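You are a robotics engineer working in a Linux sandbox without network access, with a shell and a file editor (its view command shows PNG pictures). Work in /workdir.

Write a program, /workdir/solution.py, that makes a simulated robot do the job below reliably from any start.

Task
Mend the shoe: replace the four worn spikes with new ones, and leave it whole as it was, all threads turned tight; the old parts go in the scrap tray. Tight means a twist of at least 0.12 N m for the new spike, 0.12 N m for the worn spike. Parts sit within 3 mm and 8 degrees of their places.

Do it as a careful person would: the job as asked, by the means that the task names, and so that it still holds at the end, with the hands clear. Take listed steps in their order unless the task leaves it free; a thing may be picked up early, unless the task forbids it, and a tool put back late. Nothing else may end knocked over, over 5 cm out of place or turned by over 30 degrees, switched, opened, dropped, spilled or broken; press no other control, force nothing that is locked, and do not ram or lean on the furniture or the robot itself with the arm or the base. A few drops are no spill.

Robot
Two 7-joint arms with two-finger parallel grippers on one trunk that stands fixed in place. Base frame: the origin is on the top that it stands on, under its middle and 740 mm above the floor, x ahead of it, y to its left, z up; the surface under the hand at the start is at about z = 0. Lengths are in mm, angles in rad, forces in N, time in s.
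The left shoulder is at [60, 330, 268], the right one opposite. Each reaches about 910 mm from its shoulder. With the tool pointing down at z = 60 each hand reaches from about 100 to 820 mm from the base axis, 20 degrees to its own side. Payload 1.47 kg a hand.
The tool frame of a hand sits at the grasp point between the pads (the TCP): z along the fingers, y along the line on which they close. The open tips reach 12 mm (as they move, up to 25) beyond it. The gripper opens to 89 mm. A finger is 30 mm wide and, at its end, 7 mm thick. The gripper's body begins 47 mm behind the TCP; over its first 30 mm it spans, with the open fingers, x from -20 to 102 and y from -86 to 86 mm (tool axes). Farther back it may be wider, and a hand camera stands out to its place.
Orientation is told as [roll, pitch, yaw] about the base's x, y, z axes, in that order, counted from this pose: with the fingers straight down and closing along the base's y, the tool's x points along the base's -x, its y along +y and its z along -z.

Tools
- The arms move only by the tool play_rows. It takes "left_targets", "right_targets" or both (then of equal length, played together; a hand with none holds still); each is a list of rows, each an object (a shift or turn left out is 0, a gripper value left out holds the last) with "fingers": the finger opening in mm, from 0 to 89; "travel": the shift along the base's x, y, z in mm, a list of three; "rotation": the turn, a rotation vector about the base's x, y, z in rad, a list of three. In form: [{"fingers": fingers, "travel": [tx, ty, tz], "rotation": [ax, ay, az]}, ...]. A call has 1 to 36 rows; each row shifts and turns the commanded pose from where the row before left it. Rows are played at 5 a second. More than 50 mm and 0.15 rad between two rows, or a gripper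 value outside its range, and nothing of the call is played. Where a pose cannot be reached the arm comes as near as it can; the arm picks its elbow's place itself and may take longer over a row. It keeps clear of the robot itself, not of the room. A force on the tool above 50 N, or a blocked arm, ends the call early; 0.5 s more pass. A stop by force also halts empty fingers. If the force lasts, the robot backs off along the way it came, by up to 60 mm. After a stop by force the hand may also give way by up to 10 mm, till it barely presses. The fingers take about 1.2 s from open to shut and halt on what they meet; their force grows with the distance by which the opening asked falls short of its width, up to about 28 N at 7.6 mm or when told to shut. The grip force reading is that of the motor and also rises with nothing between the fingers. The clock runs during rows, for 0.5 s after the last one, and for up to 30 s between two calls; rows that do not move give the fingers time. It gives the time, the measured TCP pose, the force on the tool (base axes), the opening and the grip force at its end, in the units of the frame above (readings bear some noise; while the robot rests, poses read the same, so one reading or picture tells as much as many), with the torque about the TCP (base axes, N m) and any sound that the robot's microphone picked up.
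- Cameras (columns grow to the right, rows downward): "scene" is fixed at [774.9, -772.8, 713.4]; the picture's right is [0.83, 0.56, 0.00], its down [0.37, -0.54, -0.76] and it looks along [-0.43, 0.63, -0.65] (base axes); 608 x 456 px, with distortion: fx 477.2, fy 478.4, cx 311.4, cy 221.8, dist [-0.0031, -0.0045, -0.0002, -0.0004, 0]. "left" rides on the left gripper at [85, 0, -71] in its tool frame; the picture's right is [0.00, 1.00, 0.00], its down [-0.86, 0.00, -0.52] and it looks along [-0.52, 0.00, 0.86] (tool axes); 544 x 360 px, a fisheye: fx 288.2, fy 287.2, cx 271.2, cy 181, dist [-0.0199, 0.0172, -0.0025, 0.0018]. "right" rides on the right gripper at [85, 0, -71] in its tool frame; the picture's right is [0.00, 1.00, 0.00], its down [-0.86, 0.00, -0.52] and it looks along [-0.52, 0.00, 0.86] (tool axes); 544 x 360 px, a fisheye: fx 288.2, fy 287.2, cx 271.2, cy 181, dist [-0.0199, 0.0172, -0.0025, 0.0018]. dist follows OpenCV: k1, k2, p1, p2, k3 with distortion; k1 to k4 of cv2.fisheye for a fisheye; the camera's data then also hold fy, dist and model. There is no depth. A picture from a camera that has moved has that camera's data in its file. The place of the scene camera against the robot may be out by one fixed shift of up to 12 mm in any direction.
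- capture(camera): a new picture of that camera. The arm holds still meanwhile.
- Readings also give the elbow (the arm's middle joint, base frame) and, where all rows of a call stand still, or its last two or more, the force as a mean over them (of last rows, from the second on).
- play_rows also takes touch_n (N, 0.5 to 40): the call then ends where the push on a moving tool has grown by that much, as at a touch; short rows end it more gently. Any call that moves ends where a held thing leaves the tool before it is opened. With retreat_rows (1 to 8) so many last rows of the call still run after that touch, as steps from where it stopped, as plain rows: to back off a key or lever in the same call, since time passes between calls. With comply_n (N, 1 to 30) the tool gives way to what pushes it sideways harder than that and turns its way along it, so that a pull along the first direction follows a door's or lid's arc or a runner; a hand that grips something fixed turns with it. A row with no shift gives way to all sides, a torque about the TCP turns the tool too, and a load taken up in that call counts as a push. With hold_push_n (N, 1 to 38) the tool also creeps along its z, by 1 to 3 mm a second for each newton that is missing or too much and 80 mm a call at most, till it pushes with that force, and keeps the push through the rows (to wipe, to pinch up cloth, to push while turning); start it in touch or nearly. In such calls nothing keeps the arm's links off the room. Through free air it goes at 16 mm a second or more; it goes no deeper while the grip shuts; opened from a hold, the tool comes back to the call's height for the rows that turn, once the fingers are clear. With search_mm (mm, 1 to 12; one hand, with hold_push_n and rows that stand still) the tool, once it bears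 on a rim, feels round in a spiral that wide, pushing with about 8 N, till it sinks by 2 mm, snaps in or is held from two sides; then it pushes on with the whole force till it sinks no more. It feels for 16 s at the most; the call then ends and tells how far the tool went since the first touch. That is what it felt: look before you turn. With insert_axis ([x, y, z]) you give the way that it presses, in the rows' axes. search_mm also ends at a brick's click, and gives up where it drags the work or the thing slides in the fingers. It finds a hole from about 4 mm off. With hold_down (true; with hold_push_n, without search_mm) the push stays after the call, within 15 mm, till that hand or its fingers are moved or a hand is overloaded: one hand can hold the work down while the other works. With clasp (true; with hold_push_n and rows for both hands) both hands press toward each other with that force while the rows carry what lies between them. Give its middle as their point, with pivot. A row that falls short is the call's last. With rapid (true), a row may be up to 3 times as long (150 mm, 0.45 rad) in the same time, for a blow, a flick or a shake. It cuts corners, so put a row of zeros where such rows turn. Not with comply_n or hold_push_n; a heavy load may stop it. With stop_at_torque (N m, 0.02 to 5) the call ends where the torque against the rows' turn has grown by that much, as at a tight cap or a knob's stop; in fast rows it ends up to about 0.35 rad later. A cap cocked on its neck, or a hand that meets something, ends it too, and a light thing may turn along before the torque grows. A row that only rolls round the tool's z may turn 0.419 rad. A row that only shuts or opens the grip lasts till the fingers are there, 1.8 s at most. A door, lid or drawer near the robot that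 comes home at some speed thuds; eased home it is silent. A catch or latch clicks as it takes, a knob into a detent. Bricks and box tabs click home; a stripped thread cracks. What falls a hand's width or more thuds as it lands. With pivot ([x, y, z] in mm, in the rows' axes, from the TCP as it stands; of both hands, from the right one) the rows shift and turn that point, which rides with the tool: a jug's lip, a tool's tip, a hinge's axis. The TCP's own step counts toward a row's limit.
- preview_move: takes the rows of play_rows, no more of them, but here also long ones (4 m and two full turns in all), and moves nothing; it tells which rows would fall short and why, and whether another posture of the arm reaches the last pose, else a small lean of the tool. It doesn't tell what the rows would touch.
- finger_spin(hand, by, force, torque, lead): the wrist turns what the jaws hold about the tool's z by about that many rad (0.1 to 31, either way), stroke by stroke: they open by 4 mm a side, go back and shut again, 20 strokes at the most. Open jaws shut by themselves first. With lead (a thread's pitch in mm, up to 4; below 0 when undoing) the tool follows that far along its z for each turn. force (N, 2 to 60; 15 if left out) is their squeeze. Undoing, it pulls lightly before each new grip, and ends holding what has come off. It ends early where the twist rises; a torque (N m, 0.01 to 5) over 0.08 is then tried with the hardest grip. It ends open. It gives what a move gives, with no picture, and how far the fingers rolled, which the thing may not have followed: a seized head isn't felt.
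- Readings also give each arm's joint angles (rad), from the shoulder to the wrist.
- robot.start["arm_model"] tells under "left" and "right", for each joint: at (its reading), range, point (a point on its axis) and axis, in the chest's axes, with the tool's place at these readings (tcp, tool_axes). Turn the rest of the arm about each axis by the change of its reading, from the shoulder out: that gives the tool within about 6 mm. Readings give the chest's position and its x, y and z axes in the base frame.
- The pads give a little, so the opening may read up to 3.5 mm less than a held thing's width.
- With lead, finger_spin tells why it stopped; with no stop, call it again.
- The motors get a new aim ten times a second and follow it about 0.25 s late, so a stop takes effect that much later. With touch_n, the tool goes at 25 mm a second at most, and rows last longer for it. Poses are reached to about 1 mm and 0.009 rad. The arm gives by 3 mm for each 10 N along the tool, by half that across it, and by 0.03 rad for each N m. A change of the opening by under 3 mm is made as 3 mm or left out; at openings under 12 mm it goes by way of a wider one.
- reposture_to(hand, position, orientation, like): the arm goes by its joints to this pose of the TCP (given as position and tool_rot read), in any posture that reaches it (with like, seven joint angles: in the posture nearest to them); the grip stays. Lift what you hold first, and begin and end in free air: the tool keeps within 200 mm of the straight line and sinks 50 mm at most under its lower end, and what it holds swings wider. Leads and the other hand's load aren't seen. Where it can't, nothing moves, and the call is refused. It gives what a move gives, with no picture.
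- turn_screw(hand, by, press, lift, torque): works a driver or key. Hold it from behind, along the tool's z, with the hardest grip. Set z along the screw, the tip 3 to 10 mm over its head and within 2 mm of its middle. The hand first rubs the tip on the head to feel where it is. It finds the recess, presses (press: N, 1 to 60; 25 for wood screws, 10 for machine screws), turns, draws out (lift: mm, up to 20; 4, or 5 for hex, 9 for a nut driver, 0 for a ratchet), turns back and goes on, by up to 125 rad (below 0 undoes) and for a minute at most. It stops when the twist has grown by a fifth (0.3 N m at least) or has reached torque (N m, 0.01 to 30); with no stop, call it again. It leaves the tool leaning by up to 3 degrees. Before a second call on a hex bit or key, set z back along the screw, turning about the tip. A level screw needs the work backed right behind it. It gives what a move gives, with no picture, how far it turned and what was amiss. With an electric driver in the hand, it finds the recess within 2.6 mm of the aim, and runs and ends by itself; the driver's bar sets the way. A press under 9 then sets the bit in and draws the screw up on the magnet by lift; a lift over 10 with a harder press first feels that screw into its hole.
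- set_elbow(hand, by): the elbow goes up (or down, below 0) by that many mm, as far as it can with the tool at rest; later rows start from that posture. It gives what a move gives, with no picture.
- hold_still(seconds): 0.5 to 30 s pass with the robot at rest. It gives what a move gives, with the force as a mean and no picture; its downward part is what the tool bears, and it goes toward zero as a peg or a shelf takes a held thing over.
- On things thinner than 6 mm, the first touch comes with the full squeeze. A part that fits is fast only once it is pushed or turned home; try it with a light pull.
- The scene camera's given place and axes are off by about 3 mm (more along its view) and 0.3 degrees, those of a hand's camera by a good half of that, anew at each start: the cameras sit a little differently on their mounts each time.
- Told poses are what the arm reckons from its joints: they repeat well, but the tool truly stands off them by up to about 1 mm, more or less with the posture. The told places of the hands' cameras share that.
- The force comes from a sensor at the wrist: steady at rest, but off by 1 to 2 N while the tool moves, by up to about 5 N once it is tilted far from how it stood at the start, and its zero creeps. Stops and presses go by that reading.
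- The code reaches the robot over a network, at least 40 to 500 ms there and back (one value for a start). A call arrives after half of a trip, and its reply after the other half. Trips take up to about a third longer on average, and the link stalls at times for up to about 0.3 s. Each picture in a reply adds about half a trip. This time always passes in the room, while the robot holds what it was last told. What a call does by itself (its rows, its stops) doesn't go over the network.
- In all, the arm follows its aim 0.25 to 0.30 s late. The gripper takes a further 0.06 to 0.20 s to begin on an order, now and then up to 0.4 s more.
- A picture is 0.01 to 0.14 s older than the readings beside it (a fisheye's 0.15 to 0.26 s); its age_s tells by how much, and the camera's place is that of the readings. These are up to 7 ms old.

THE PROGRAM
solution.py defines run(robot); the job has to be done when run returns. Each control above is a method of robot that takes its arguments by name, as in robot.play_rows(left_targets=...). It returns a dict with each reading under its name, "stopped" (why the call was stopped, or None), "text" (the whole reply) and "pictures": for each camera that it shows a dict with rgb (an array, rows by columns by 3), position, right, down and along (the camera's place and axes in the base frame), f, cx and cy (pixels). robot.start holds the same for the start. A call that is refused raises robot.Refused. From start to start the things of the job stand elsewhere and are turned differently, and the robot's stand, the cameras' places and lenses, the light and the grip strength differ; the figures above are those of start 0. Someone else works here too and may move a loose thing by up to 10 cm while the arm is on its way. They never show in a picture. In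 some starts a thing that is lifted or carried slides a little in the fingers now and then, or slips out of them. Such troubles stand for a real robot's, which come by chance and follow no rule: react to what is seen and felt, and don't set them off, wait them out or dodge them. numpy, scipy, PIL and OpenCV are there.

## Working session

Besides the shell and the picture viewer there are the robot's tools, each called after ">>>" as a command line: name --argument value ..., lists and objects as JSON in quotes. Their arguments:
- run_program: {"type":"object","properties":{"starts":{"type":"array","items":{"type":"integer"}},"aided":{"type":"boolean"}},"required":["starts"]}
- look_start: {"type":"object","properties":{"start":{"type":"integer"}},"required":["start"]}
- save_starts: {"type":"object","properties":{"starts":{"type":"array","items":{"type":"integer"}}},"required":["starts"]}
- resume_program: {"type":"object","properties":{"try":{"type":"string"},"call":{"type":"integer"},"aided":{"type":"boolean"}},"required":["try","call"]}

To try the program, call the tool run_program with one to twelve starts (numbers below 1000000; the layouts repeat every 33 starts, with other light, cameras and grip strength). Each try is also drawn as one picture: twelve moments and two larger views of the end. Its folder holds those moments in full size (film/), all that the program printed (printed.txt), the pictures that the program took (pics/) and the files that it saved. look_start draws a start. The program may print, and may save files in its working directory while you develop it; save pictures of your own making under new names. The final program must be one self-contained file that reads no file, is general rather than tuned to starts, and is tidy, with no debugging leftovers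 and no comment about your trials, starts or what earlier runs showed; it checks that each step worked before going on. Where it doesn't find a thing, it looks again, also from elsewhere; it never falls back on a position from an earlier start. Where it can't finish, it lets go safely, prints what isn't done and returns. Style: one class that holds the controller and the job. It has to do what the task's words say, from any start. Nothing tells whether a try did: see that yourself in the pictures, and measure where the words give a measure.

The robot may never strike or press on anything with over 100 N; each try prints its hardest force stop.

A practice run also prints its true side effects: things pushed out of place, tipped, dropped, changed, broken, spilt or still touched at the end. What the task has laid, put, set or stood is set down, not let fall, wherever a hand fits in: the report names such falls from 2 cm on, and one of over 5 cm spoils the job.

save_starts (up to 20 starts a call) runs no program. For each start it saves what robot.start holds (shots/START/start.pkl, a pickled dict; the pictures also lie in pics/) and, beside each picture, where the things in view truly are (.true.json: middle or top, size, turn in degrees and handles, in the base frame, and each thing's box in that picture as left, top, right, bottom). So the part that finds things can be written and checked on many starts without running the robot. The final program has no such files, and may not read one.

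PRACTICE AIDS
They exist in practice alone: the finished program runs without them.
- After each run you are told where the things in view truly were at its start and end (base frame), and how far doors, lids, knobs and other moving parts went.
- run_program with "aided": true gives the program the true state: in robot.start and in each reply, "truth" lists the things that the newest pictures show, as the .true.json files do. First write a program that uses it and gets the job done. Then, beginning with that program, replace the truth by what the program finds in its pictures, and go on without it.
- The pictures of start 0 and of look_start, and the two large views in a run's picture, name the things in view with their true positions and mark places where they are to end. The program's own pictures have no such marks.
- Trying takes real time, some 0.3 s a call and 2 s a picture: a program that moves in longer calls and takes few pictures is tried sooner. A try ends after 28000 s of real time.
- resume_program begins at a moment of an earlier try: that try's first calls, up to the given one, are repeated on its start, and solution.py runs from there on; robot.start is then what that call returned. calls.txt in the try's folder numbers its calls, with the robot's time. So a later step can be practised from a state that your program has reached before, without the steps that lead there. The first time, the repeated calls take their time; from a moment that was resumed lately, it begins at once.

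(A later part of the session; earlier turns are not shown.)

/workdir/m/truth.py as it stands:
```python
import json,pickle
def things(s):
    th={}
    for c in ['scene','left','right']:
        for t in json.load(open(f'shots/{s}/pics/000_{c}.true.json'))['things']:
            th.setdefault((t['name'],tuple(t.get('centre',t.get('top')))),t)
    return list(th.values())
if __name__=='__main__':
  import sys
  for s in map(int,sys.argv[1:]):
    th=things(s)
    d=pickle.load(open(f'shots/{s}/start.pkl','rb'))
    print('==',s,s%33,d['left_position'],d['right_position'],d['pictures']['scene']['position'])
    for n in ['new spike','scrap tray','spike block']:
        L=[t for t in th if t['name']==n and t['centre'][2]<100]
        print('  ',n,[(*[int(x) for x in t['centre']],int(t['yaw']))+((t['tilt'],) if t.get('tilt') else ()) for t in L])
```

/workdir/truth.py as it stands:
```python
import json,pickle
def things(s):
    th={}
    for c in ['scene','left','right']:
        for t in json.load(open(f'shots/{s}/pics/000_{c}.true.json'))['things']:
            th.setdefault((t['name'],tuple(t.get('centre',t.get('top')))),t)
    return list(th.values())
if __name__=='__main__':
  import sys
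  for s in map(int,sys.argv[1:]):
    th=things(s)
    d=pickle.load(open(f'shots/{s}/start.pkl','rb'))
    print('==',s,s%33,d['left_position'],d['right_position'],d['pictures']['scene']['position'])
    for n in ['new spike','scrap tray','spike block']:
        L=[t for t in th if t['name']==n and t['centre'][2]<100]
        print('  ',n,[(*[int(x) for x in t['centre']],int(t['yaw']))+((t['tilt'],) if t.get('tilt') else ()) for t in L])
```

```bash
cd /workdir; cat src/d_looking.py
```

```text
    # ------------------------------------------------------------------------------------------- looking

    def capture(self, camera):
        time.sleep(0.3)  # a picture is older than the readings
        return read_picture(camera, self.robot.capture(camera=camera)["pictures"][camera], self.corrections[camera])

    def look(self, camera=None):
        view = self.capture(camera or self.hand)
        self.study(view)
        return view

    def look_at(self, point, unlike=(), ranges=(210, 270, 340), hands=None):
        """Bring a hand's camera to see a point, from another side than the views in unlike."""
        hands = hands or self.free_hands()
        options, along = [], np.arange(20.0, 200, 12)
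        blockers = np.concatenate([placed(SHOE, self.shoe), STAND])
        posts = np.concatenate([MAST] + [self.balls(hand, self.joints(hand))[self.arms[hand].link < 2] for hand in HANDS])
        for yaw, pitch, roll in product(np.arange(12) * np.pi / 6, (0, -0.3, -0.6, 0.35, 0.8), (0, 0.5, -0.5)):
            tool = tool_pose((0, 0, 0), yaw, pitch, roll)
            way = tool[:3, :3] @ (-0.34, 0, 0.94)
            line = point - along[:, None] * way
            clear = np.minimum(solid_distance(line, blockers), ball_distance(line, posts)) - np.minimum(16, along / 2)
            price = 0.6 * abs(pitch) + 0.8 * abs(roll) + np.clip(-clear.min(), 0, 16) / 2
            price += sum(4 * max(0, 1 - distance(way, unit(point - view.pose[:3, 3])) / 0.7) for view in unlike)
            options += [Record(pose=shifted(tool, point - far * way - tool[:3, :3] @ LENS), price=price + far / 130)
                        for far in ranges]
        self.go(self.plan(options, hands, approach=False))
        return self.look()

    def study(self, view):
        """Bring all that is known of the shoe and the loose things up to date with a view."""
        view.depth = self.depth_map(view)
        self.track_sockets(view)
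        for kind in self.boxes:
            self.track_box(view, kind)
        self.track_loose(view, "new")
        self.track_scrap(view)
        if self.strays():
            self.track_loose(view, "worn")

    def depth_map(self, view):
        """How far each pixel's ray gets before the robot or the shoe is in its way."""
        origin, ways = view.pose[:3, 3], rays(view, coarse_pixels(view))
        balls = [MAST] + [self.balls(hand, self.joints(hand)) for hand in HANDS]
        if self.held:
            balls.append([(*(self.tool() @ self.held.inside)[:3, 3], 18)])
        balls = np.concatenate(balls)
        balls = balls[distance(balls[:, :3], origin) > balls[:, 3] + 22]
        ahead = ways @ (balls[:, :3] - origin).T
        hit = (ahead > 0) & (distance(balls[:, :3], origin) ** 2 - ahead ** 2 < (balls[:, 3] + 4) ** 2)
        depth = np.where(hit, ahead, 9999).min(-1)
        solids = np.concatenate([placed(SHOE, self.shoe), STAND])
        for height in (SOLE - 1, 120, 100, 80, 60, 40):
            far = (height - origin[2]) / np.minimum(ways[..., 2], -1e-3)
            inside = (far > 0) & (solid_distance(origin + far[..., None] * ways, solids) <= 0)
            depth = np.where(inside, np.minimum(depth, far), depth)
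        return cv2.resize(depth.astype(np.float32), view.size, interpolation=cv2.INTER_NEAREST)

    def unhidden(self, view, points, border=8):
        columns, rows = np.clip(project(view, points), 0, np.array(view.size) - 1).astype(int).T
        return in_frame(view, points, border) & (view.depth[rows, columns] > distance(points, view.pose[:3, 3]) - 25)

    def plain_to_see(self, view, point):
        return self.unhidden(view, point + ROUND_ABOUT).all()

    def without_spikes(self, view, known, points):
        """A mask less the pixels that spikes at these points take up."""
        known = known.astype(np.uint8)
        for point in points:
            if in_frame(view, point, -60):
                cv2.fillConvexPoly(known, cv2.convexHull(project(view, point + 1.3 * SHAPES["new"].points).astype(np.int32)), 0)
        return known > 0

    def spike_patch(self, view, kind, point):
        others = [other for other in self.loose[kind] + [self.socket_at(socket) for socket in range(len(SOCKETS))]
                  if distance(other, point) > 22]
        known = view.depth > distance(point, view.pose[:3, 3]) - 25
        return cut_patch(view, kind, pose_at(point), self.without_spikes(view, known, others))

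    def track_sockets(self, view):
        """Note what sits in each socket, then place the shoe and the cameras by all spikes seen so far."""
        found = [(point, kind) for kind in PRONG_TOP for point, area in blobs(view, view.masks[kind], SEATED) if area > 150]
        for socket in range(len(SOCKETS)):
            place = self.socket_at(socket)
            if unit(view.pose[:3, 3] - place)[2] < 0.45 or not self.plain_to_see(view, place):
                continue
            fits = []
            for kind in PRONG_TOP:
                start = min([point for point, other in found if other == kind and distance(point, place) < 20],
                            key=lambda point: distance(point, place), default=None)
                for point in () if start is None else (start, place):
                    fit = best_fit([self.spike_patch(view, kind, place)], kind, spun(pose_at(point), 2), (8, 8, 0, 0, 0, 0, 1))
                    fits.append((fit.misfit, kind, fit.pose[:3, 3]))
                    if fit.misfit < 0.15:
                        break
            misfit, kind, point = min(fits, key=lambda fit: fit[0], default=(1, None, None))
            if misfit < 0.45:
                self.seen[socket] = kind
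            if misfit < 0.17 and self.state.get(socket) not in ("empty", "started", "amiss"):
                far = distance(point, view.pose[:3, 3])
                self.sightings.append(Record(camera=view.camera, told=view.told, socket=socket, error=0.2 + far / 400 + 5 * misfit,
                                             way=unit(carry(np.linalg.inv(view.pose), point))))
        if self.sightings:
            self.adjust()
            view.pose = view.told @ self.corrections[view.camera]

    def adjust(self):
        cameras = list(self.corrections)
        which, told, ways, sockets, errors = (np.array(column) for column in zip(*(
            (cameras.index(seen.camera), seen.told, seen.way, seen.socket, seen.error) for seen in self.sightings)))
        errors *= np.where(np.arange(len(errors))[::-1] < 12, 1, 1.6)  # the newest share the arm's present error
        slack = np.concatenate([[30, 30, 0.1]] + [[7] * 3 + [0.005] * 3 if camera == "scene" else [1.3] * 3 + [0.003] * 3
                                                  for camera in cameras])

        def unpacked(values):
            values = values * slack
            return (self.shoe @ pose_at((*values[:2], 0), values[2] * UP),
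                    np.array([pose_at(six[:3], six[3:]) for six in values[3:].reshape(-1, 6)]))

        def misses(values):
            shoe, corrections = unpacked(values)
            poses = told @ corrections[which]
            spikes = carry(shoe, np.c_[SOCKETS[sockets], np.full(len(sockets), SEATED)])
            miss = np.cross(np.einsum("nab,nb->na", poses[:, :3, :3], ways), spikes - poses[:, :3, 3])
            return np.append(miss / errors[:, None], values)

        self.shoe, corrections = unpacked(least_squares(misses, np.zeros(len(slack)), loss="soft_l1", f_scale=2).x)
        self.corrections = dict(zip(cameras, corrections))

    def track_box(self, view, kind):
        """Follow the tray or the block. Either may have been moved, and one view seldom shows all of it."""
        old, middle = self.boxes[kind], SHAPES[kind].points[:, 2].max()
        origin, ground = view.pose[:3, 3], at_height(view, coarse_pixels(view), middle)
        near = self.on_bench(ground) & (distance(ground, self.socket_at(3, 0)) < 650)
        known = (full_size(view, near) > 0.5) & (view.depth > full_size(view, distance(ground, origin)) - 25)
        if kind == "tray":
            known &= cv2.dilate(view.masks["worn"].astype(np.uint8), np.ones((5, 5))) == 0

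        def error(pose):
            sight, shown = origin - pose[:3, 3], self.unhidden(view, carry(pose, SHAPES[kind].points)).mean()
            return (1.5 + np.linalg.norm(sight) / 150) / max(unit(sight)[2] * shown ** 2, 0.01)

        def found(patches, point, likely):
            guesses = [pose_at(point, (heading(self.shoe) + k * np.pi / 6) * UP) for k in range(6)]
            guesses += [pose for pose in likely if pose is not None]
            return best_fit(patches, kind, guesses, (60, 60, 0, 0, 0, 0.5, 0), finish=3)

        def settled(patch, pose):
            return fit_pose([patch], kind, pose, (6, 6, 0, 0, 0, 0.1, 0))

        if old is not None and error(old) < 25 and settled(cut_patch(view, kind, old, known), old).misfit > 0.6:
            self.boxes[kind], self.box_patches[kind] = None, []
        spots = [spot for spot in blobs(view, view.masks[kind] & known, middle) if spot[1] > 3500]
        if not spots:
            return
        point = max(spots, key=lambda spot: spot[1])[0]
        new = cut_patch(view, kind, pose_at(point), known)
        fit = found([new], point, [old])
        new.error, new.misfit = error(fit.pose) * (1 + 4 * fit.misfit), fit.misfit
        if new.misfit > 0.25 or new.error > 120:
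            return
        patches = [new]
        if self.box_patches[kind]:
            best = self.box_patches[kind][0]
            both = found(self.box_patches[kind] + [new], fit.pose[:3, 3], [old, fit.pose]).pose
            now, then = settled(new, both), settled(best, both)
            if (max(now.misfit - new.misfit, then.misfit - best.misfit) < 0.1
                    and distance(now.pose[:3, 3], then.pose[:3, 3]) < new.error + best.error):
                patches, fit = patches + self.box_patches[kind], now if new.error < 1.3 * best.error else then
        self.boxes[kind], self.box_patches[kind] = fit.pose, sorted(patches, key=lambda patch: patch.error)[:3]

    def spikes_about(self, view, kind):
        """The spikes of one kind in a view that are neither in the shoe nor in the hand, as (point, floor)."""
        origin = view.pose[:3, 3]
        taken = [self.socket_at(socket) for socket in range(len(SOCKETS)) if self.state.get(socket) != "empty"]
        taken += [(self.tool() @ self.held.inside)[:3, 3]] if self.held else []
        share = lambda floor: (origin[2] - floor - STEM_END) / (origin[2] - STEM_END)
        for point, area in blobs(view, view.masks[kind], STEM_END):
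            way = unit(point - origin)
            if way[2] > -0.35 or np.linalg.norm(np.cross(taken - origin, way), axis=1).min() < 18:
                continue
            floor = next(floor for floor in (SOLE, BLOCK_SIZE[2], TRAY_FLOOR, 0.0)
                         if floor in self.floors(origin + share(floor) * (point - origin)))
            point, area = origin + share(floor) * (point - origin), area * share(floor) ** 2
            if 150 < area < 1300 and self.on_bench(point) and self.unhidden(view, point[None], 0)[0]:
                yield point, floor

    def track_loose(self, view, kind):
        """Renew the list of spikes of one kind that lie about; worn ones have the colour of the block."""
        boxes = np.concatenate([self.box_solid("block") + (0, 0, 0, 0, 0, 5, 0, 0), self.box_solid("tray")])
        found = [point for point, _ in self.spikes_about(view, kind)]
        hidden = [old for old in self.loose[kind]
                  if not self.plain_to_see(view, old) and all(distance(old, point) > 28 for point in found)]
        self.loose[kind] = [point for point in found + hidden if all(distance(point, other) > 15 for other in self.scrapped)
                            and (kind == "new" or all(outline_distance(point, box) > 0 for box in boxes))]

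    def track_scrap(self, view):
        """Renew the list of worn spikes that lie in the tray."""
        def gone(point):
            sight = view.pose[:3, 3] - point
            if np.linalg.norm(sight) > 450 or unit(sight)[2] < 0.6 or not self.plain_to_see(view, point):
                return False
            columns, rows = project(view, point + ROUND_ABOUT).astype(int).T
            return not view.masks["worn"][rows, columns].any()

        self.scrapped = [point for point in self.scrapped if not gone(point)]
        for point, floor in self.spikes_about(view, "worn"):
            if (floor == TRAY_FLOOR and self.strays() and self.plain_to_see(view, point)
                    and all(distance(point, other) > 20 for other in self.scrapped)):
                self.scrapped.append(point)

    def search(self, found, what):
        """Look about, from more and more places, till found() holds."""
        spots = [(x, side * 70) for x in (-200, -40) for side in (1, -1)] + [(70, 0), (200, 0), (-330, 0), (-480, 0)]
        spots += [(x, side * 240) for x in (-330, -80, 170) for side in (1, -1)] + [(400, 0)]
        spots = list(carry(self.shoe, [(x, y, STEM_END) for x, y in spots]))
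        if self.last_place is not None:
            spots = [self.last_place] + sorted(spots, key=lambda spot: distance(spot, self.last_place))
        if not found():
            self.look("scene")
        for spot in spots:
            if found():
                return
            try:
                self.look_at(spot, ranges=(300, 380))
            except (RuntimeError, self.robot.Refused) as trouble:
                print(f"Looking for {what}: {trouble}.")
                self.withdraw()
        if not found():
            raise RuntimeError(f"{what} is nowhere to be seen")

    def locate(self, kind, near, views):
        """The pose of the loose spike nearest to a point, and the height of what it rests on."""
        point = min(self.loose[kind], key=lambda point: distance(point, near), default=None)
        if point is None or distance(point, near) > 45:
            raise RuntimeError("the spike isn't where it was seen")
        patches = [self.spike_patch(view, kind, point) for view in views]
        sights = unit(np.array([point - view.pose[:3, 3] for view in views]))
        slack = (8, 8, 6 if distance(sights[:, None], sights).max() > 0.3 else 1, 0.3, 0.3, 0.3, 1)
        fit = best_fit(patches, kind, spun(pose_at(point)), slack[:3] + (0.04, 0.04, 0, 1))
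        if fit.misfit > 0.065:
            turns = [angle * direction(side) for angle in (TIPPED, 1.0, 1.57, 2.15)
                     for side in np.arange(8) * np.pi / 4] + [(np.pi, 0, 0)]
            guesses = [guess for turn in turns for guess in spun(pose_at(point, turn), 2)]
            toppled = best_fit(patches, kind, guesses, slack)
            if toppled.misfit < 0.8 * fit.misfit - 0.005:
                fit = toppled
        if tilt(fit.pose) < 1.5 * TIPPED:  # so near to upright, it either stands or rests on its rim
            excess = tilt(fit.pose) - TIPPED * round(tilt(fit.pose) / TIPPED)
            righting = pose_at(turn=excess * unit(np.cross(fit.pose[:3, 2], UP) + 1e-9))
            fit.pose[:3, :3] = righting[:3, :3] @ fit.pose[:3, :3]
        low = lowest_point(kind, fit.pose)
        fit.floor = min({0.0, *self.floors(fit.pose[:3, 3])}, key=lambda floor: abs(floor - low))
        if low < fit.floor + 5:
            way = fit.pose[:3, 3] - views[-1].pose[:3, 3]
            fit.pose = shifted(fit.pose, way * (fit.floor - low) / way[2])
        self.loose[kind] = [fit.pose[:3, 3] if other is point else other for other in self.loose[kind]]
        return fit

    def look_in_hand(self):
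        """See whether the new spike has slid or turned between the pads, as far as one camera can tell."""
        view, tool = self.look(), self.tool()
        spike = tool @ self.held.inside
        sight = spike[:3, 3] - view.pose[:3, 3]
        beside = (rays(view, coarse_pixels(view)) * np.linalg.norm(sight) - sight) @ tool[:3, 1]
        between = full_size(view, np.abs(beside) < SPIKE_RADIUS + 1.5) > 0.5  # the pads mirror the spike
        others = self.loose["new"] + [self.socket_at(socket) for socket, state in self.state.items() if state in ("tight", "sound")]
        patches = [cut_patch(view, "new", spike, self.without_spikes(view, between, others))]
        axes = np.transpose([unit(np.cross(tool[:3, 1], sight)), tool[:3, 1], unit(sight)])
        slack = (4, 1, 0, 0, 0.1, 0, 1)
        fit = best_fit(patches, "new", spun(spike), slack, axes)
        if fit.misfit > 0.12:
            guesses = [guess for angle in np.arange(1, 12) * np.pi / 6 for guess in spun(shifted(
                pose_at(turn=angle * axes[:, 1]) @ shifted(spike, -spike[:3, 3]), spike[:3, 3]), 2)]
            turned = best_fit(patches, "new", guesses, slack, axes)
            fit = turned if turned.misfit < 0.6 * fit.misfit else fit
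        if fit.misfit < 0.25 and distance(fit.pose[:3, 2], spike[:3, 2]) > 0.24:
            self.held.inside = np.linalg.inv(tool) @ fit.pose
        elif fit.misfit < 0.25 and distance(fit.pose[:3, 3], spike[:3, 3]) > 3:
            self.held.inside = np.linalg.inv(tool) @ shifted(spike, fit.pose[:3, 3] - spike[:3, 3])
```

```bash
cd /workdir; cat src/b_vision.py; cat src/dev.py; cat build.sh
```

```text
# ------------------------------------------------------------------------------------------------ vision

def project(view, points):
    """Pixels (column, row) of points."""
    x, y, z = np.moveaxis((np.asarray(points, float) - view.pose[:3, 3]) @ view.pose[:3, :3], -1, 0)
    k = view.dist
    if view.fisheye:
        off = np.hypot(x, y) + 1e-9
        angle = np.arctan2(off, z)
        scale = angle * np.polyval([k[3], k[2], k[1], k[0], 1], angle ** 2) / off
    else:
        z = np.maximum(z, 1)
        scale = np.polyval([k[4], k[1], k[0], 1], np.minimum((x ** 2 + y ** 2) / z ** 2, 2)) / z
    return np.stack([view.matrix[0, 2] + view.matrix[0, 0] * x * scale,
                     view.matrix[1, 2] + view.matrix[1, 1] * y * scale], -1)


def rays(view, pixels):
    undistort = cv2.fisheye.undistortPoints if view.fisheye else cv2.undistortPoints
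    flat = undistort(np.array(pixels, float).reshape(-1, 1, 2), view.matrix, view.dist).reshape(-1, 2)
    return (unit(np.c_[flat, np.ones(len(flat))]) @ view.pose[:3, :3].T).reshape(*np.shape(pixels)[:-1], 3)


def at_height(view, pixels, height):
    """Where the pixels' rays come down to a height; very far away if they don't."""
    ways, origin = rays(view, pixels), view.pose[:3, 3]
    return origin + ways * ((height - origin[2]) / np.minimum(ways[..., 2:], -1e-3))


def in_frame(view, points, border):
    pixels = project(view, points)
    return np.all((pixels >= border) & (pixels < np.array(view.size) - border), axis=-1)


def coarse_pixels(view):
    return np.stack(np.meshgrid(*(np.arange(1.5, length, 4) for length in view.size)), -1)


def full_size(view, coarse):
    return cv2.resize(coarse.astype(np.float32), view.size, interpolation=cv2.INTER_LINEAR)


def read_picture(camera, picture, correction):
    """A view: the camera's data, and masks of the colours once the bench has been made grey."""
    told = pose_at(picture["position"])
    told[:3, :3] = np.transpose([picture["right"], picture["down"], picture["along"]])
    matrix = np.array([[picture["f"], 0, picture["cx"]], [0, picture.get("fy", picture["f"]), picture["cy"]], [0, 0, 1]])
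    fisheye = picture.get("model") == "fisheye"
    view = Record(camera=camera, told=told, pose=told @ correction, matrix=matrix, fisheye=fisheye,
                  dist=np.array(picture.get("dist", np.zeros(5)), float), size=picture["rgb"].shape[1::-1])
    image = cv2.GaussianBlur(picture["rgb"].astype(np.float32) / 255, (0, 0), 0.6)
    _, saturation, value = cv2.split(cv2.cvtColor(image, cv2.COLOR_RGB2HSV))
    nearby = distance(at_height(view, coarse_pixels(view), 0), (300, 0, 0)) < 700
    grey = (saturation < 0.3) & (value > 0.15) & (value < 0.9) & (full_size(view, nearby) > 0.5)
    if grey.sum() > 2000:
        image /= np.median(image[grey] / image[grey].mean(1, keepdims=True), axis=0)
    hue, saturation, value = cv2.split(cv2.cvtColor(image, cv2.COLOR_RGB2HSV))
    hue = (hue + 180) % 360 - 180
    by_light = partial(np.interp, value, (0.05, 0.1, 0.17, 0.3, 0.5))  # shadow makes colours deeper and redder
    leather = (hue > 19) & (saturation < 0.69) & (value < 0.58)
    orange = ((hue > by_light((4, 6.5, 9, 10.5, 10.5))) & (hue < by_light((18, 19, 21, 23, 26))) & ~leather
              & (saturation > by_light((0.75, 0.68, 0.6, 0.56, 0.56))) & (value > 0.03))
    tan = (hue > 24) & (hue < 47) & (saturation > by_light((0.5, 0.43, 0.36, 0.28, 0.25))) & (value > 0.05) & ~orange
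    red = (hue > -12) & (hue <= 10.5) & (saturation > 0.3) & (value > 0.1) & ~orange
    clean = lambda mask: cv2.medianBlur(mask.astype(np.uint8), 3) > 0
    view.masks = {"new": clean(orange), "worn": clean(tan), "block": clean(tan), "tray": clean(red)}
    return view


def blobs(view, mask, height):
    """The patches of a mask as (point at that height, area in square mm across the line of sight)."""
    _, _, stats, centres = cv2.connectedComponentsWithStats(mask.astype(np.uint8))
    kept = np.flatnonzero(stats[1:, cv2.CC_STAT_AREA] >= 12) + 1
    if not len(kept):
        return []
    centres = centres[kept]
    points, middle = at_height(view, centres, height), rays(view, centres)
    spread = np.linalg.norm(np.cross(rays(view, centres + (1, 0)) - middle, rays(view, centres + (0, 1)) - middle), axis=1)
    return list(zip(points, stats[kept, cv2.CC_STAT_AREA] * spread * distance(points, view.pose[:3, 3]) ** 2))


def shape_of(kind):
    """Convex parts whose union is the thing's coloured body, and a spike's metal stem."""
    def drum(radius, bottom, top):
        return [(radius * np.cos(a), radius * np.sin(a), z) for a in np.arange(16) * np.pi / 8 for z in (bottom, top)]

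    stem = []
    if kind in PRONG_TOP:
        prong = [(r, side * half, z) for side in (1, -1)
                 for z, half, radii in ((0, 3.4, (7.5, 12.2)), (PRONG_TOP[kind], 2.3, (9.2, 12.2))) for r in radii]
        parts = [drum(12, -2.5, 2.5)] + [carry(pose_at(turn=k * np.pi / 3 * UP), prong) for k in range(6)]
        stem = drum(3.5, -STEM_END, -2.5)
    else:
        half = np.array(TRAY_SIZE if kind == "tray" else BLOCK_SIZE) / 2
        parts = [[half * corner for corner in product((-1, -0.5, 0, 0.5, 1), (-1, -0.5, 0, 0.5, 1), (-1, 1))]]
    ends = np.cumsum([0] + [len(part) for part in parts])
    return Record(points=np.array([point for part in parts + [stem] for point in part]),
                  parts=[slice(a, b) for a, b in zip(ends, ends[1:])], stem=slice(ends[-1], None) if stem else None)


SHAPES = {kind: shape_of(kind) for kind in ("new", "worn", "tray", "block")}


def lowest_point(kind, pose):
    return carry(pose, SHAPES[kind].points)[:, 2].min()


def cut_patch(view, kind, pose, known):
    """The part of a view round a thing, scaled to a handy size; known masks the pixels that count."""
    pixels = project(view, carry(pose, SHAPES[kind].points))
    pad = 0.3 * np.ptp(pixels, axis=0).max() + 3
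    left, top = np.clip(pixels.min(0) - pad, 0, np.array(view.size) - 4).astype(int)
    right, bottom = np.clip(pixels.max(0) + pad, (left + 4, top + 4), view.size).astype(int)
    size = np.maximum(np.array([right - left, bottom - top]) * 64 // max(right - left, bottom - top, 40), 4)
    crop = lambda mask: cv2.resize(mask[top:bottom, left:right].astype(np.float32), size, interpolation=cv2.INTER_AREA)
    return Record(view=view, corner=np.array([left, top]), zoom=size / (right - left, bottom - top), size=size,
                  seen=crop(view.masks[kind]), known=crop(known) > 0.9)


def silhouette(patch, kind, pose, swell=1.0):
    shape, fine = SHAPES[kind], 4
    pixels = project(patch.view, carry(pose, shape.points * swell))
    pixels = np.clip(((pixels + 0.5 - patch.corner) * patch.zoom * fine - 0.5) * 8, -1e5, 1e5).astype(np.int32)
    canvas = np.zeros(patch.size[::-1] * fine, np.uint8)
    for part in shape.parts:
        cv2.fillConvexPoly(canvas, cv2.convexHull(pixels[part]), 255, shift=3)
    if shape.stem and (patch.view.pose[:3, 3] - pose[:3, 3]) @ pose[:3, 2] < 0:
        cv2.fillConvexPoly(canvas, cv2.convexHull(pixels[shape.stem]), 0, shift=3)
    return cv2.resize(canvas, patch.size, interpolation=cv2.INTER_AREA).astype(np.float32) / 255


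def fit_pose(patches, kind, guess, slack, axes=np.eye(3), rounds=8):
    """Move a thing till its silhouettes match; gives the pose and the share that still doesn't match.

    slack tells how far the guess may be off: along the three axes, about them, and about its own z.
    """
    slack = np.append(slack, 0.03)
    free, nudge = np.flatnonzero(slack), np.array([0.5 if kind in PRONG_TOP else 3] * 3 + [0.05] * 4 + [0.02])

    def drawn(change):
        pose = pose_at(turn=axes @ change[3:6]) @ guess @ pose_at(turn=change[6] * UP)
        pose[:3, 3] = guess[:3, 3] + axes @ change[:3]
        return pose, [silhouette(patch, kind, pose, 1 + change[7]) for patch in patches]

    def errors(change):
        misses = [cv2.GaussianBlur((image - patch.seen) * patch.known, (0, 0), 1.0).ravel()
                  for image, patch in zip(drawn(change)[1], patches)]
        return np.concatenate(misses + [0.7 * change[free] / slack[free]])

    change = np.zeros(8)
    error = errors(change)
    for _ in range(rounds):
        slopes = np.transpose([(errors(change + nudge * (np.arange(8) == k)) - error) / nudge[k] for k in free])
        step = np.zeros(8)
        step[free] = np.linalg.solve(slopes.T @ slopes, -slopes.T @ error)
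        trials = [(errors(change + share * step), change + share * step) for share in (2.5, 1, 0.4)]
        better, moved = min(trials, key=lambda trial: trial[0] @ trial[0])
        if better @ better > 0.995 * error @ error:
            break
        error, change = better, moved
    pose, images = drawn(change)
    wrong = sum((np.abs(image - patch.seen) * patch.known).sum() for image, patch in zip(images, patches))
    whole = sum((np.maximum(image, patch.seen) * patch.known).sum() for image, patch in zip(images, patches))
    return Record(pose=pose, misfit=(wrong + 5) / (whole + 5))


def best_fit(patches, kind, guesses, slack, axes=np.eye(3), finish=1):
    """Try every guess briefly and finish the most promising ones."""
    misfit = lambda fit: fit.misfit
    fits = sorted((fit_pose(patches, kind, guess, slack, axes, 3) for guess in guesses), key=misfit)
    return min((fit_pose(patches, kind, fit.pose, slack, axes) for fit in fits[:finish + len(fits) // 12]), key=misfit)


def spun(pose, count=3):
    """A spike's pose with its prongs set in some different ways."""
    return [pose @ pose_at(turn=k * np.pi / 3 / count * UP) for k in range(count)]


def match_sole(view):
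    """The shoe's pose that puts most of its sockets under spikes in this view, and their number."""
    found = [(point[:2], kind) for kind in PRONG_TOP for point, area in blobs(view, view.masks[kind], SEATED + 1)
             if 180 < area < 900 and distance(point, 0) < 1200]
    spots = np.array([point for point, _ in found])
    best = (0, None)
    for (a, kind), (b, _) in combinations(found, 2):
        for first, second in permutations(SOCKETS, 2) if kind == "new" else ():
            if abs(distance(a, b) - distance(first, second)) > 9:
                continue
            turn = np.arctan2(*(b - a)[::-1]) - np.arctan2(*(second - first)[::-1])
            pose = pose_at((*(a + b) / 2, 0), turn * UP) @ pose_at((*-(first + second) / 2, 0))
            misses = distance(carry(pose, np.c_[SOCKETS, np.zeros(8)])[:, None, :2], spots).min(1)
            score = np.maximum(0, 1 - (misses / 12) ** 2).sum()
            if score > best[0]:
                best = (score, pose)
    return best


# ------------------------------------------------------------------------------------ gripping a spike

def upright_in(inside):
    """Whether a spike, posed in the tool frame, is held so that it can be screwed in."""
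    return inside[2, 2] < -np.cos(0.14) and abs(inside[0, 3]) < 4 and inside[2, 3] > TIP - BITE - 3


def put_downs(kind, inside):
    """Ways to set a held spike on a floor, best first: (price, the tool's pitch, its height over the floor).

    The price grows with the fall and, for a new spike, with the number of grips that righting it will take.
    """
    righting = np.arctan2(inside[0, 2], -inside[2, 2])
    ways = []
    for pitch in np.append(PITCHES, np.clip(righting, PITCHES.min(), PITCHES.max())):
        tool = tool_pose((0, 0, 0), 0, pitch)
        spike = tool @ inside
        under_spike, under_pads = -lowest_point(kind, spike), TIP * np.cos(pitch) + 15 * abs(np.sin(pitch)) + 1.5
        price = 0.4 * abs(pitch) + 0.2 * max(0, under_pads - under_spike)
        if kind == "new":
            price += np.interp(np.degrees(tilt(spike)), (0, 12, 22, 55, 75, 104, 120), (0, 1, 3, 3.3, 6, 6.3, 10))
        ways.append((price, pitch, max(under_spike, under_pads)))
    return sorted(ways)


def grips(kind, spike, floor):
    """Ways to take a spike by its rim, priced by what will be left to do with it."""
    lean = np.arctan2(spike[1, 2], spike[0, 2])
    level = abs(spike[2, 2]) > np.cos(0.2)
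    skews = np.arange(-5, 7) * np.pi / 12 if tilt(spike) < TIPPED + 0.1 else (0, 0.25, -0.25)
    groups = [(0, np.arange(24) * np.pi / 12)] if level else [
        (min(5 * abs(skew), 1.5), [lean + side + skew]) for side in (0, np.pi) for skew in skews]
    options = []
    for (skew_price, yaws), pitch, aside in product(groups, PITCHES, (0, 6, -6)):
        tool = tool_pose((0, 0, 0), yaws[0], pitch)
        bite = BITE + 2 * (1 - (tool[:3, 2] @ spike[:3, 2]) ** 2) * (not level)
        if pitch:
            # Leant over, the pads' lower corner has to stay off the floor, so the spike sits near that corner.
            limit = (spike[2, 3] - floor - 2 - bite * np.cos(pitch)) / abs(np.sin(pitch)) - 15
            if limit < -12 or aside and np.sign(pitch) * aside > limit:
                continue
            aside = np.sign(pitch) * min(np.sign(pitch) * aside, limit)
        inside = np.linalg.inv(tool) @ spike
        inside[:3, 3] = (aside, 0, TIP - bite)
        ready = kind == "new" and upright_in(inside)
        rest = 6 * (np.pi - tilt(inside)) if ready else 2 + put_downs(kind, inside)[0][0]
        for yaw in yaws:
            pose = tool_pose(spike[:3, 3], yaw, pitch) @ pose_at(-inside[:3, 3])
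            options.append(Record(pose=pose, price=rest + skew_price + 0.6 * abs(pitch) + 0.04 * abs(aside)))
    return options


def stands_behind(spot):
    """Ways to stand the shut fingers just off the floor behind a spike, each facing it from one of 24 sides."""
    tip = np.array(list(product(np.linspace(-15, 15, 21), np.linspace(-7, 7, 11), np.linspace(TIP - 21, TIP, 15))))
    options = []
    for step, pitch, roll in product(range(24), PITCHES, (0, 0.25, -0.25, 0.5, -0.5)):
        tool = tool_pose((0, 0, 0), step * np.pi / 12, pitch, roll)
        points = carry(tool, tip)
        lowest = points[:, 2].min()
        for side in (step + 6, step + 18) if roll else range(step, step + 24, 6):
            ahead, across = direction(side * np.pi / 12), direction((side + 6) * np.pi / 12)
            toe, face, overhang = (points[points[:, 2] < lowest + height] for height in (2.5, 6, 11))
            front, middle = (toe @ ahead).max(), ((face @ across).max() + (face @ across).min()) / 2
            price = 0.4 * abs(pitch) + abs(roll) + 0.04 * ((overhang @ ahead).max() - front)
            for gap, aside in product((2, 0), (0, 3, -3)):
                shift = spot - (front + SPIKE_RADIUS + gap) * ahead + (aside - middle) * across + (3 - lowest) * UP
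                options.append(Record(pose=shifted(tool, shift), side=side, price=price + 0.3 * (2 - gap + abs(aside))))
    return options


def amended(record, **changes):
    return Record(**{**vars(record), **changes})


def crowding(spare):
    """The price of having only this much room to spare."""
    return 1.5 * np.exp(-np.maximum(spare, 0) / 12)


def joint_way(a, b):
    return np.linalg.norm((b - a) * (1, 1, 1, 1, 0.7, 0.7, 0.4), axis=-1)


# ---- development wrapper ----
import pickle, traceback, inspect
np.set_printoptions(precision=2, suppress=True, linewidth=200)
LOG = open("log.txt", "w")
def log(*a): print(*a, file=LOG, flush=True)

class Tap:
    def __init__(s, robot):
        s.robot, s.start, s.Refused, s.n, s.pics = robot, robot.start, robot.Refused, 0, 0
        s.f = open("replies.pkl", "wb"); pickle.dump(dict(robot.start), s.f); s.truth = robot.start.get("truth"); s.time = 0
    def __getattr__(s, name):
        def call(**kw):
            s.n += 1
            who = ">".join([f.function for f in inspect.stack(0)[1:6] if f.function not in ("play", "attempt", "work", "wrapped_")][::-1][-3:])
            try:
                o = getattr(s.robot, name)(**kw)
            except s.Refused as e:
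                log(s.n, who, name, "REFUSED", e); pickle.dump(("refused", str(e), kw), s.f); s.f.flush(); raise
            pickle.dump((name, kw, dict(o)), s.f); s.f.flush()
            if name == "capture":
                s.truth = o.get("truth"); log(s.n, who, "capture", kw["camera"]); return o
            h = kw.get("hand") or ("left" if "left_targets" in kw else "right")
            rows = kw.get(h + "_targets")
            what = "" if rows is None else "%dx%s" % (len(rows), {k: np.round(v, 2).tolist() for k, v in rows[0].items() if np.any(np.abs(v) > 0.004) or k == "fingers"})
            extra = [l for l in o["text"].split("\n") if l and not l.startswith(("left_", "right_", "chest", "time", "right joints", "left joints", "truth"))]
            s.time = o["time"]
            log(s.n, who, h[0], what, {k: v for k, v in kw.items() if k not in ("hand", "position", "orientation", "like", h + "_targets")} or "",
                "t", o["time"], "p", o[h + "_position"], "r", o[h + "_tool_rot"], "F", o[h + "_force"], "Tz", o[h + "_torque"][2], "w", o[h + "_grip_width"],
                ("q %s" % o[h + "_joint angles"]) if rows is None else "", [e[:160] for e in extra] or "")
            return o
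        return call

def near_truth(c, name, p):
    T = [t for t in (c.robot.truth or []) if t["name"] == name] if not isinstance(c.robot.truth, dict) else [t for t in c.robot.truth["things"] if t["name"] == name]
    if not T: return ""
    t = min(T, key=lambda t: distance(t["centre"], p))
    return "truth %s tilt %s err %s" % (t["centre"], t.get("tilt"), np.array(p) - t["centre"])

def after(name, fn):
    old = getattr(Cobbler, name)
    def wrapped_(c, *a, **k):
        r = old(c, *a, **k); fn(c, r, *a); return r
    setattr(Cobbler, name, wrapped_)

after("study", lambda c, r, v: log("   shoe", c.shoe[:2, 3], "%.2f" % np.degrees(heading(c.shoe)), "".join((c.seen.get(k) or "-")[0] for k in range(8)), len(c.sightings),
      "tray", None if c.boxes["tray"] is None else (c.boxes["tray"][:2, 3], round(np.degrees(heading(c.boxes["tray"])))), "block", None if c.boxes["block"] is None else c.boxes["block"][:2, 3],
      "new", [p.round().tolist() for p in c.loose["new"]], "worn", [p.round().tolist() for p in c.loose["worn"]], "scr", len(c.scrapped)))
after("locate", lambda c, r, kind, near, views: log("   locate", len(views), r.pose[:3, 3], "tilt %.0f misfit %.3f floor %s" % (np.degrees(tilt(r.pose)), r.misfit, r.floor), near_truth(c, kind + " spike", r.pose[:3, 3])))
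after("look_in_hand", lambda c, r: log("   inside", c.held.inside[:3, 3], "axis", c.held.inside[:3, 2], near_truth(c, "new spike", (c.tool() @ c.held.inside)[:3, 3])))
_attempt = Cobbler.attempt
def attempt(c, name, action):
    log("==", name); n = c.failures[name]; _attempt(c, name, action)
    if c.failures[name] > n: log("== FAILED")
Cobbler.attempt = attempt
_print = print
def print(*a, **k):
    if k: return _print(*a, **k)
    _print(*a, file=LOG, flush=True)
    if not str(a[0]).endswith(tuple("%d." % i for i in range(9)) + ("tray.", "ready.", "sole.")) or str(a[0]).startswith(("Done", "Not", " ")): _print(*a)

def run(robot):
    tap = Tap(robot)
    try:
        Cobbler(tap).work()
    except Exception:
        traceback.print_exc(); log(traceback.format_exc())
    _print("sim time", tap.time, "calls", tap.n, "cpu %.0f" % time.process_time())
cd /workdir; cat src/a_geometry.py src/b_vision.py src/c_class.py src/d_looking.py src/e_job.py > main.py
if [ "$1" = dev ]; then cat main.py src/dev.py > solution.py; else cp main.py solution.py; fi
```

```bash
cd /workdir; sleep 420; cat mock_b.txt | cut -c1-200
```

```text
28 OK  sim 673s calls 349 pics 38 minclear 13.9 falls [] cpu 45s
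26 BAD sim 732s calls 363 pics 87 minclear 12.7 falls [] cpu 378s
       That failed: there is no free way for the arm.
       That failed: there is no free way for the arm.
       That failed: there is no free way for the arm.
       That failed: there is no free way for the arm.
       That failed: there is no free way for the arm.
       That failed: there is no free way for the arm.
       That failed: there is no free way for the arm.
       That failed: there is no free way for the arm.
       That failed: there is no free way for the arm.
       That failed: there is no free way for the arm.
       That failed: there is no free way for the arm.
       That failed: there is no free way for the arm.
       That failed: there is no free way for the arm.
       That failed: there is no free way for the arm.
       That failed: there is no free way for the arm.
       That failed: there is no free way for the arm.
       That failed: there is no free way for the arm.
     Not done: socket 8 is empty.
```

```bash
cd /workdir; cat mock.py
```

```text
"""Kinematic stand-in for the robot: logic and planner tests only."""
import sys,pickle,time,os,traceback,numpy as np,cv2
import main as M
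from main import *
from cam import shoepose
from truth import things
np.set_printoptions(precision=2,suppress=True,linewidth=160)
M.time=Record(sleep=lambda s:None)
class Refused(Exception): pass
class Mock:
    Refused=Refused
    def __init__(s,n,slip=0,moves=0,seed=0):
        s.rng=np.random.default_rng(seed); s.slip=slip; s.moves=moves
        s.start=pickle.load(open(f'shots/{n}/start.pkl','rb')); th=things(n); o,a=shoepose(th)
        s.shoe=pose_at((*o,0),a*UP); s.arms={h:model_arm(s.start,h) for h in HANDS}
        s.q={h:np.array(s.start[h+'_joint angles']) for h in HANDS}; s.w=dict.fromkeys(HANDS,88.8); s.t=0; s.calls=0; s.pics=0
        s.spikes=[]
        for t in th:
            if t['name'] in('new spike','worn spike'):
                c=np.array(t['centre'],float); k=t['name'].split()[0]
                P=pose_at(c,np.radians(t['yaw'])*UP)@pose_at(turn=(np.radians(t.get('tilt',0)),0,0))
                if c[2]>100:
                    i=int(np.argmin(distance(carry(s.shoe,np.c_[SOCKETS,np.zeros(8)])[:,:2],c[:2])))
                    P[:3,3]=carry(s.shoe,(*SOCKETS[i],SEATED)); s.spikes.append(Record(kind=k,pose=P,socket=i,turn=7.,held=None,orig=True))
                else:
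                    P[2,3]-=lowest_point(k,P); s.spikes.append(Record(kind=k,pose=P,socket=None,turn=0,held=None,orig=False))
        g=lambda nm,d:next((pose_at(t['centre'],np.radians(t['yaw'])*UP) for t in th if t['name']==nm),s.shoe@pose_at(d))
        s.box={'tray':g('scrap tray',(-326,-4,15)),'block':g('spike block',(133,-3,8))}
        if n%33==22: s.box['block']=pose_at((277,-242,8),np.radians(-73)*UP)
        s.c=Cobbler(s); s.c.shoe=s.shoe; s.c.boxes=s.box; s.minspare=99; s.falls=[]
        s.start=dict(s.start); s.start['pictures']={c:s.render(c,p) for c,p in s.start['pictures'].items()}
    def tool(s,h): return tool_poses(s.arms[h],s.q[h][None])[0]
    def reply(s,stopped=None,text=''):
        r={'stopped':stopped,'text':text,'time':s.t}; s.calls+=1
        for h in HANDS:
            T=s.tool(h); r[h+'_position']=T[:3,3].tolist(); r[h+'_tool_rot']=Rotation.from_matrix((T@FINGERS_DOWN)[:3,:3]).as_euler('xyz').tolist()
            r[h+'_joint angles']=s.q[h].tolist(); r[h+'_grip_width']=s.w[h]; r[h+'_force']=[0,0,0]; r[h+'_torque']=[0,0,0]
        return r
    def render(s,cam,p=None):
        p=dict(p or s.start['pictures'][cam])
        if cam!='scene':
            T=s.tool(cam); p['position']=carry(T,LENS); p['right']=T[:3,:3]@(0,1,0); p['down']=T[:3,:3]@unit(np.array([-.857,0,-.515])); p['along']=T[:3,:3]@unit(np.array([-.515,0,.857]))
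        v=read_picture(cam,dict(p,rgb=np.full_like(p['rgb'],128)),np.eye(4)); o=v.pose[:3,3]; F=3
        im=np.full((v.size[1]*F,v.size[0]*F,3),128,np.uint8); items=[]
        def poly(pts,col,d):
            if ((pts-o)@v.pose[:3,2]).min()>5: items.append((d,pts,col))
        for k,B in s.box.items(): poly(carry(B,SHAPES[k].points),(170,50,45) if k=='tray' else (170,135,95),1e5)
        for x,y,_,_,_,r,b,t in placed(SHOE,s.shoe):
            poly(np.array([(x+r*np.cos(a),y+r*np.sin(a),z) for a in np.arange(16)*np.pi/8 for z in(b,t)]),(50,50,52),9000)
        for sp in s.spikes:
            col=(230,105,50) if sp.kind=='new' else (140,116,85); sh=SHAPES[sp.kind]; pts=carry(sp.pose,sh.points)
            d=distance(sp.pose[:3,3],o)+(10000 if sp.pose[2,3]<100 and not sp.held else 0)
            for part in sh.parts: poly(pts[part],col,d)
            if (o-sp.pose[:3,3])@sp.pose[:3,2]<0: poly(pts[sh.stem],(150,150,150),d-.1)
        for b in np.concatenate([MAST]+[np.c_[ball_centres(s.arms[h],s.q[h][None])[0],s.arms[h].radius] for h in HANDS]):
            if distance(b[:3],o)>b[3]+25:
                w=unit(b[:3]-o); u=unit(np.cross(w,(.3,.5,.8))); n=np.cross(w,u)
                poly(np.array([b[:3]+.9*b[3]*(np.cos(a)*u+np.sin(a)*n) for a in np.arange(12)*np.pi/6]),(30,30,30) if b[3]<26 else (235,235,235),distance(b[:3],o)+(0 if b[2]>100 else 10000))
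        for d,pts,col in sorted(items,key=lambda i:-i[0]):
            cv2.fillConvexPoly(im,cv2.convexHull(np.clip(((project(v,pts)+.5)*F-.5)*8,-1e6,1e6).astype(np.int32)),col,shift=3)
        p['rgb']=cv2.resize(im,v.size,interpolation=cv2.INTER_AREA); return p
    def capture(s,camera):
        s.t+=.5; s.pics+=1; p=s.render(camera)
        if os.environ.get('PICS'): cv2.imwrite(f'v/m{s.pics:03d}.png',p['rgb'][...,::-1])
        return {'pictures':{camera:p}}
    def check(s,h):
        s.c.readings=s.reply(); s.calls-=1; s.c.hand=h; a=s.arms[h]; C=ball_centres(a,s.q[h][None])[0]; m=a.link>=2
        big=m&(a.radius>10)
        d=(np.minimum(np.minimum(solid_distance(C,s.c.solids()),C[:,2]),ball_distance(C,s.c.other_arm(h)))-a.radius)[big].min()
        if d<min(s.minspare,4):
            import inspect; k=(np.minimum(np.minimum(solid_distance(C,s.c.solids()),C[:,2]),ball_distance(C,s.c.other_arm(h)))-a.radius)[big].argmin()
            print('    [close] %.1f'%d,h,[f.function for f in inspect.stack(0)[2:7]],'L',a.link[big][k],'r',a.radius[big][k],C[big][k].round(),s.q[h])
        s.minspare=min(s.minspare,d)
    def inhand(s,h): return next((x for x in s.spikes if x.held and x.held[0]==h),None)
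    def floor(s,p): return s.c.floors(p)[0]
    def drop(s,x,wild=False):
        x.held=None
        if x.socket is not None: return
        f=s.floor(x.pose[:3,3]); fall=lowest_point(x.kind,x.pose)-f
        if fall>8: s.falls.append(round(fall))
        t=tilt(x.pose); z=x.pose[:3,2]; ax=unit(np.cross(UP,z)+1e-9)
        if wild: t=s.rng.uniform(0,np.pi); x.pose[:2,3]+=s.rng.normal(0,40,2); f=s.floor(x.pose[:3,3])
        new=0 if t<np.radians(16) else TIPPED if t<np.radians(65) else np.pi/2 if t<np.radians(115) else np.pi
        P=pose_at(turn=ax*(new-tilt(x.pose)))@x.pose; P[:3,3]=x.pose[:3,3]; P[2,3]+=f-lowest_point(x.kind,P); x.pose=P
    def carry_on(s,h):
        x=s.inhand(h)
        if x and x.socket is None:
            x.pose=s.tool(h)@x.held[1]
    def trouble(s,h):
        x=s.inhand(h)
        if x and x.socket is None and s.rng.random()<s.slip: s.w[h]=0; s.drop(x,True); print('   [slip]',x.kind,x.pose[:3,3],np.degrees(tilt(x.pose)))
        if s.moves and s.rng.random()<.05:
            s.moves-=1; x=s.rng.choice([x for x in s.spikes if x.socket is None and not x.held and x.kind=='new'] or [None])
            for _ in range(50):
                if x is None: break
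                p=x.pose[:3,3]+np.append(s.rng.uniform(-70,70,2),0)
                if solid_distance(p[None],s.c.solids())[0]>30: x.pose[:3,3]=p; print('   [moved]',p); break
    def reposture_to(s,hand,position,orientation,like):
        a,b=s.q[hand].copy(),np.array(like)+s.rng.normal(0,.008,7)
        b=reach(s.arms[hand],b[None],tool_poses(s.arms[hand],np.array([like])),4)[0][0]
        for q in np.linspace(a,b,12): s.q[hand]=q; s.check(hand)
        s.t+=1+np.abs(b-a).max()/.85; s.carry_on(hand); s.trouble(hand); return s.reply()
    def contact(s,h,T):
        x=s.inhand(h)
        tips=carry(T,[(a,b*(s.w[h]/2+3.5),TIP) for a in(-15,0,15) for b in(1,-1)])
        if solid_distance(tips,np.concatenate([placed([*SHOE,*FOOT_PLATE],s.shoe),s.c.box_solid("block"),s.c.box_solid("tray",TRAY_FLOOR)])).min()<-.2 or tips[:,2].min()<-.2: return True
        if x and x.socket is None:
            P=T@x.held[1]; return lowest_point(x.kind,P)<s.floor(P[:3,3])
        return False
    def play_rows(s,left_targets=None,right_targets=None,touch_n=None,stop_at_torque=None,hold_push_n=None,search_mm=None,pivot=None,**kw):
        h='left' if left_targets else 'right'; rows=left_targets or right_targets; s.t+=.8
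        if len(rows)>36: raise Refused('too many rows')
        if search_mm:
            x=s.inhand(h); s.t+=4; stem=carry(x.pose,-STEM_END*UP); S=carry(s.shoe,np.c_[SOCKETS,np.full(8,SOLE)]); i=np.argmin(distance(S,stem))
            if distance(S[i,:2],stem[:2])<4.5:
                s.q[h]=reach(s.arms[h],s.q[h][None],shifted(s.tool(h),S[i]-stem-1.7*UP)[None],3)[0][0]; s.carry_on(h); x.socket=int(i); x.turn=0
            return s.reply('it sank')
        for row in rows:
            d,r=np.array(row.get('travel',(0,0,0)),float),np.array(row.get('rotation',(0,0,0)),float); s.t+=.2
            if np.linalg.norm(d)>50 or np.linalg.norm(r)>(.419 if abs(r[2])>.99*np.linalg.norm(r) else .15): raise Refused('row too long')
            T=s.tool(h); G=pose_at(T[:3,3]+d,r)@shifted(T,-T[:3,3]); x=s.inhand(h)
            if x and x.socket is not None:
                x.turn-=r[2]
                if x.turn>6.7 and stop_at_torque and r[2]<0 and x.turn>6.55+2.4*stop_at_torque: x.turn=min(x.turn,7); return s.reply('torque')
                x.turn=min(x.turn,7)
                x.pose[:3,3]=carry(s.shoe,(*SOCKETS[x.socket],SEATED+(7-max(x.turn,0))*3/6.283))
                if d[2]>.9 and x.turn>.5: continue
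                if d[2]>.9: x.socket=None; x.orig=False; x.held=(h,np.linalg.inv(T)@x.pose)
            elif touch_n==12:
                y=min((y for y in s.spikes if y.socket is None),key=lambda y:distance(y.pose[:3,3],carry(T,TIP*UP)))
                y.pose=pose_at((*(y.pose[:3,3]+d)[:2],8),TIPPED*np.cross(d,UP)/np.linalg.norm(d))
            elif touch_n and s.contact(h,G):
                for k in range(1,11):
                    G=shifted(T,d*k/10)
                    if s.contact(h,G): break
                s.q[h]=reach(s.arms[h],s.q[h][None],G[None],3)[0][0]; s.carry_on(h); return s.reply('touch')
            q,ok=reach(s.arms[h],s.q[h][None],G[None],4)
            if not ok[0] or np.any(q<s.arms[h].limits[0]) or np.any(q>s.arms[h].limits[1]): return s.reply(None,'out of reach')
            s.q[h]=q[0]; s.carry_on(h); s.check(h)
            if 'fingers' in row:
                s.t+=.6; s.w[h]=row['fingers']
                if row['fingers']>26 and x: s.drop(x)
                elif row['fingers']<20:
                    for x in s.spikes:
                        I=np.linalg.inv(s.tool(h))@x.pose
                        if abs(I[0,3])<19 and abs(I[1,3])<6 and 5<I[2,3]<TIP+3: I[1,3]=0; x.held=(h,I); s.w[h]=24.4; break
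        return s.reply()
    def verdict(s):
        ok=all(x.socket is not None and x.turn>6.8 if x.kind=='new' else x.socket is None and not x.held and s.floor(x.pose[:3,3])==TRAY_FLOOR for x in s.spikes)
        return '%s sim %.0fs calls %d pics %d minclear %.1f falls %s'%('OK ' if ok else 'BAD',s.t,s.calls,s.pics,s.minspare,s.falls)
if __name__=='__main__':
    import io,contextlib
    for n in map(int,sys.argv[1:]):
        m=Mock(n,float(os.environ.get('SLIP',0)),int(os.environ.get('MOVES',0)),n+int(os.environ.get('SEED',0))); t=time.time(); buf=io.StringIO()
        with contextlib.redirect_stdout(sys.stdout if os.environ.get('V') else buf):
            try: run(m)
            except Exception: traceback.print_exc(file=sys.stdout)
        print(n,m.verdict(),'cpu %.0fs'%(time.time()-t),flush=True)
        for l in buf.getvalue().split('\n'):
            if l.startswith((' ','Not','Look','Trace')) or 'Error' in l: print('    ',l,flush=True)
```

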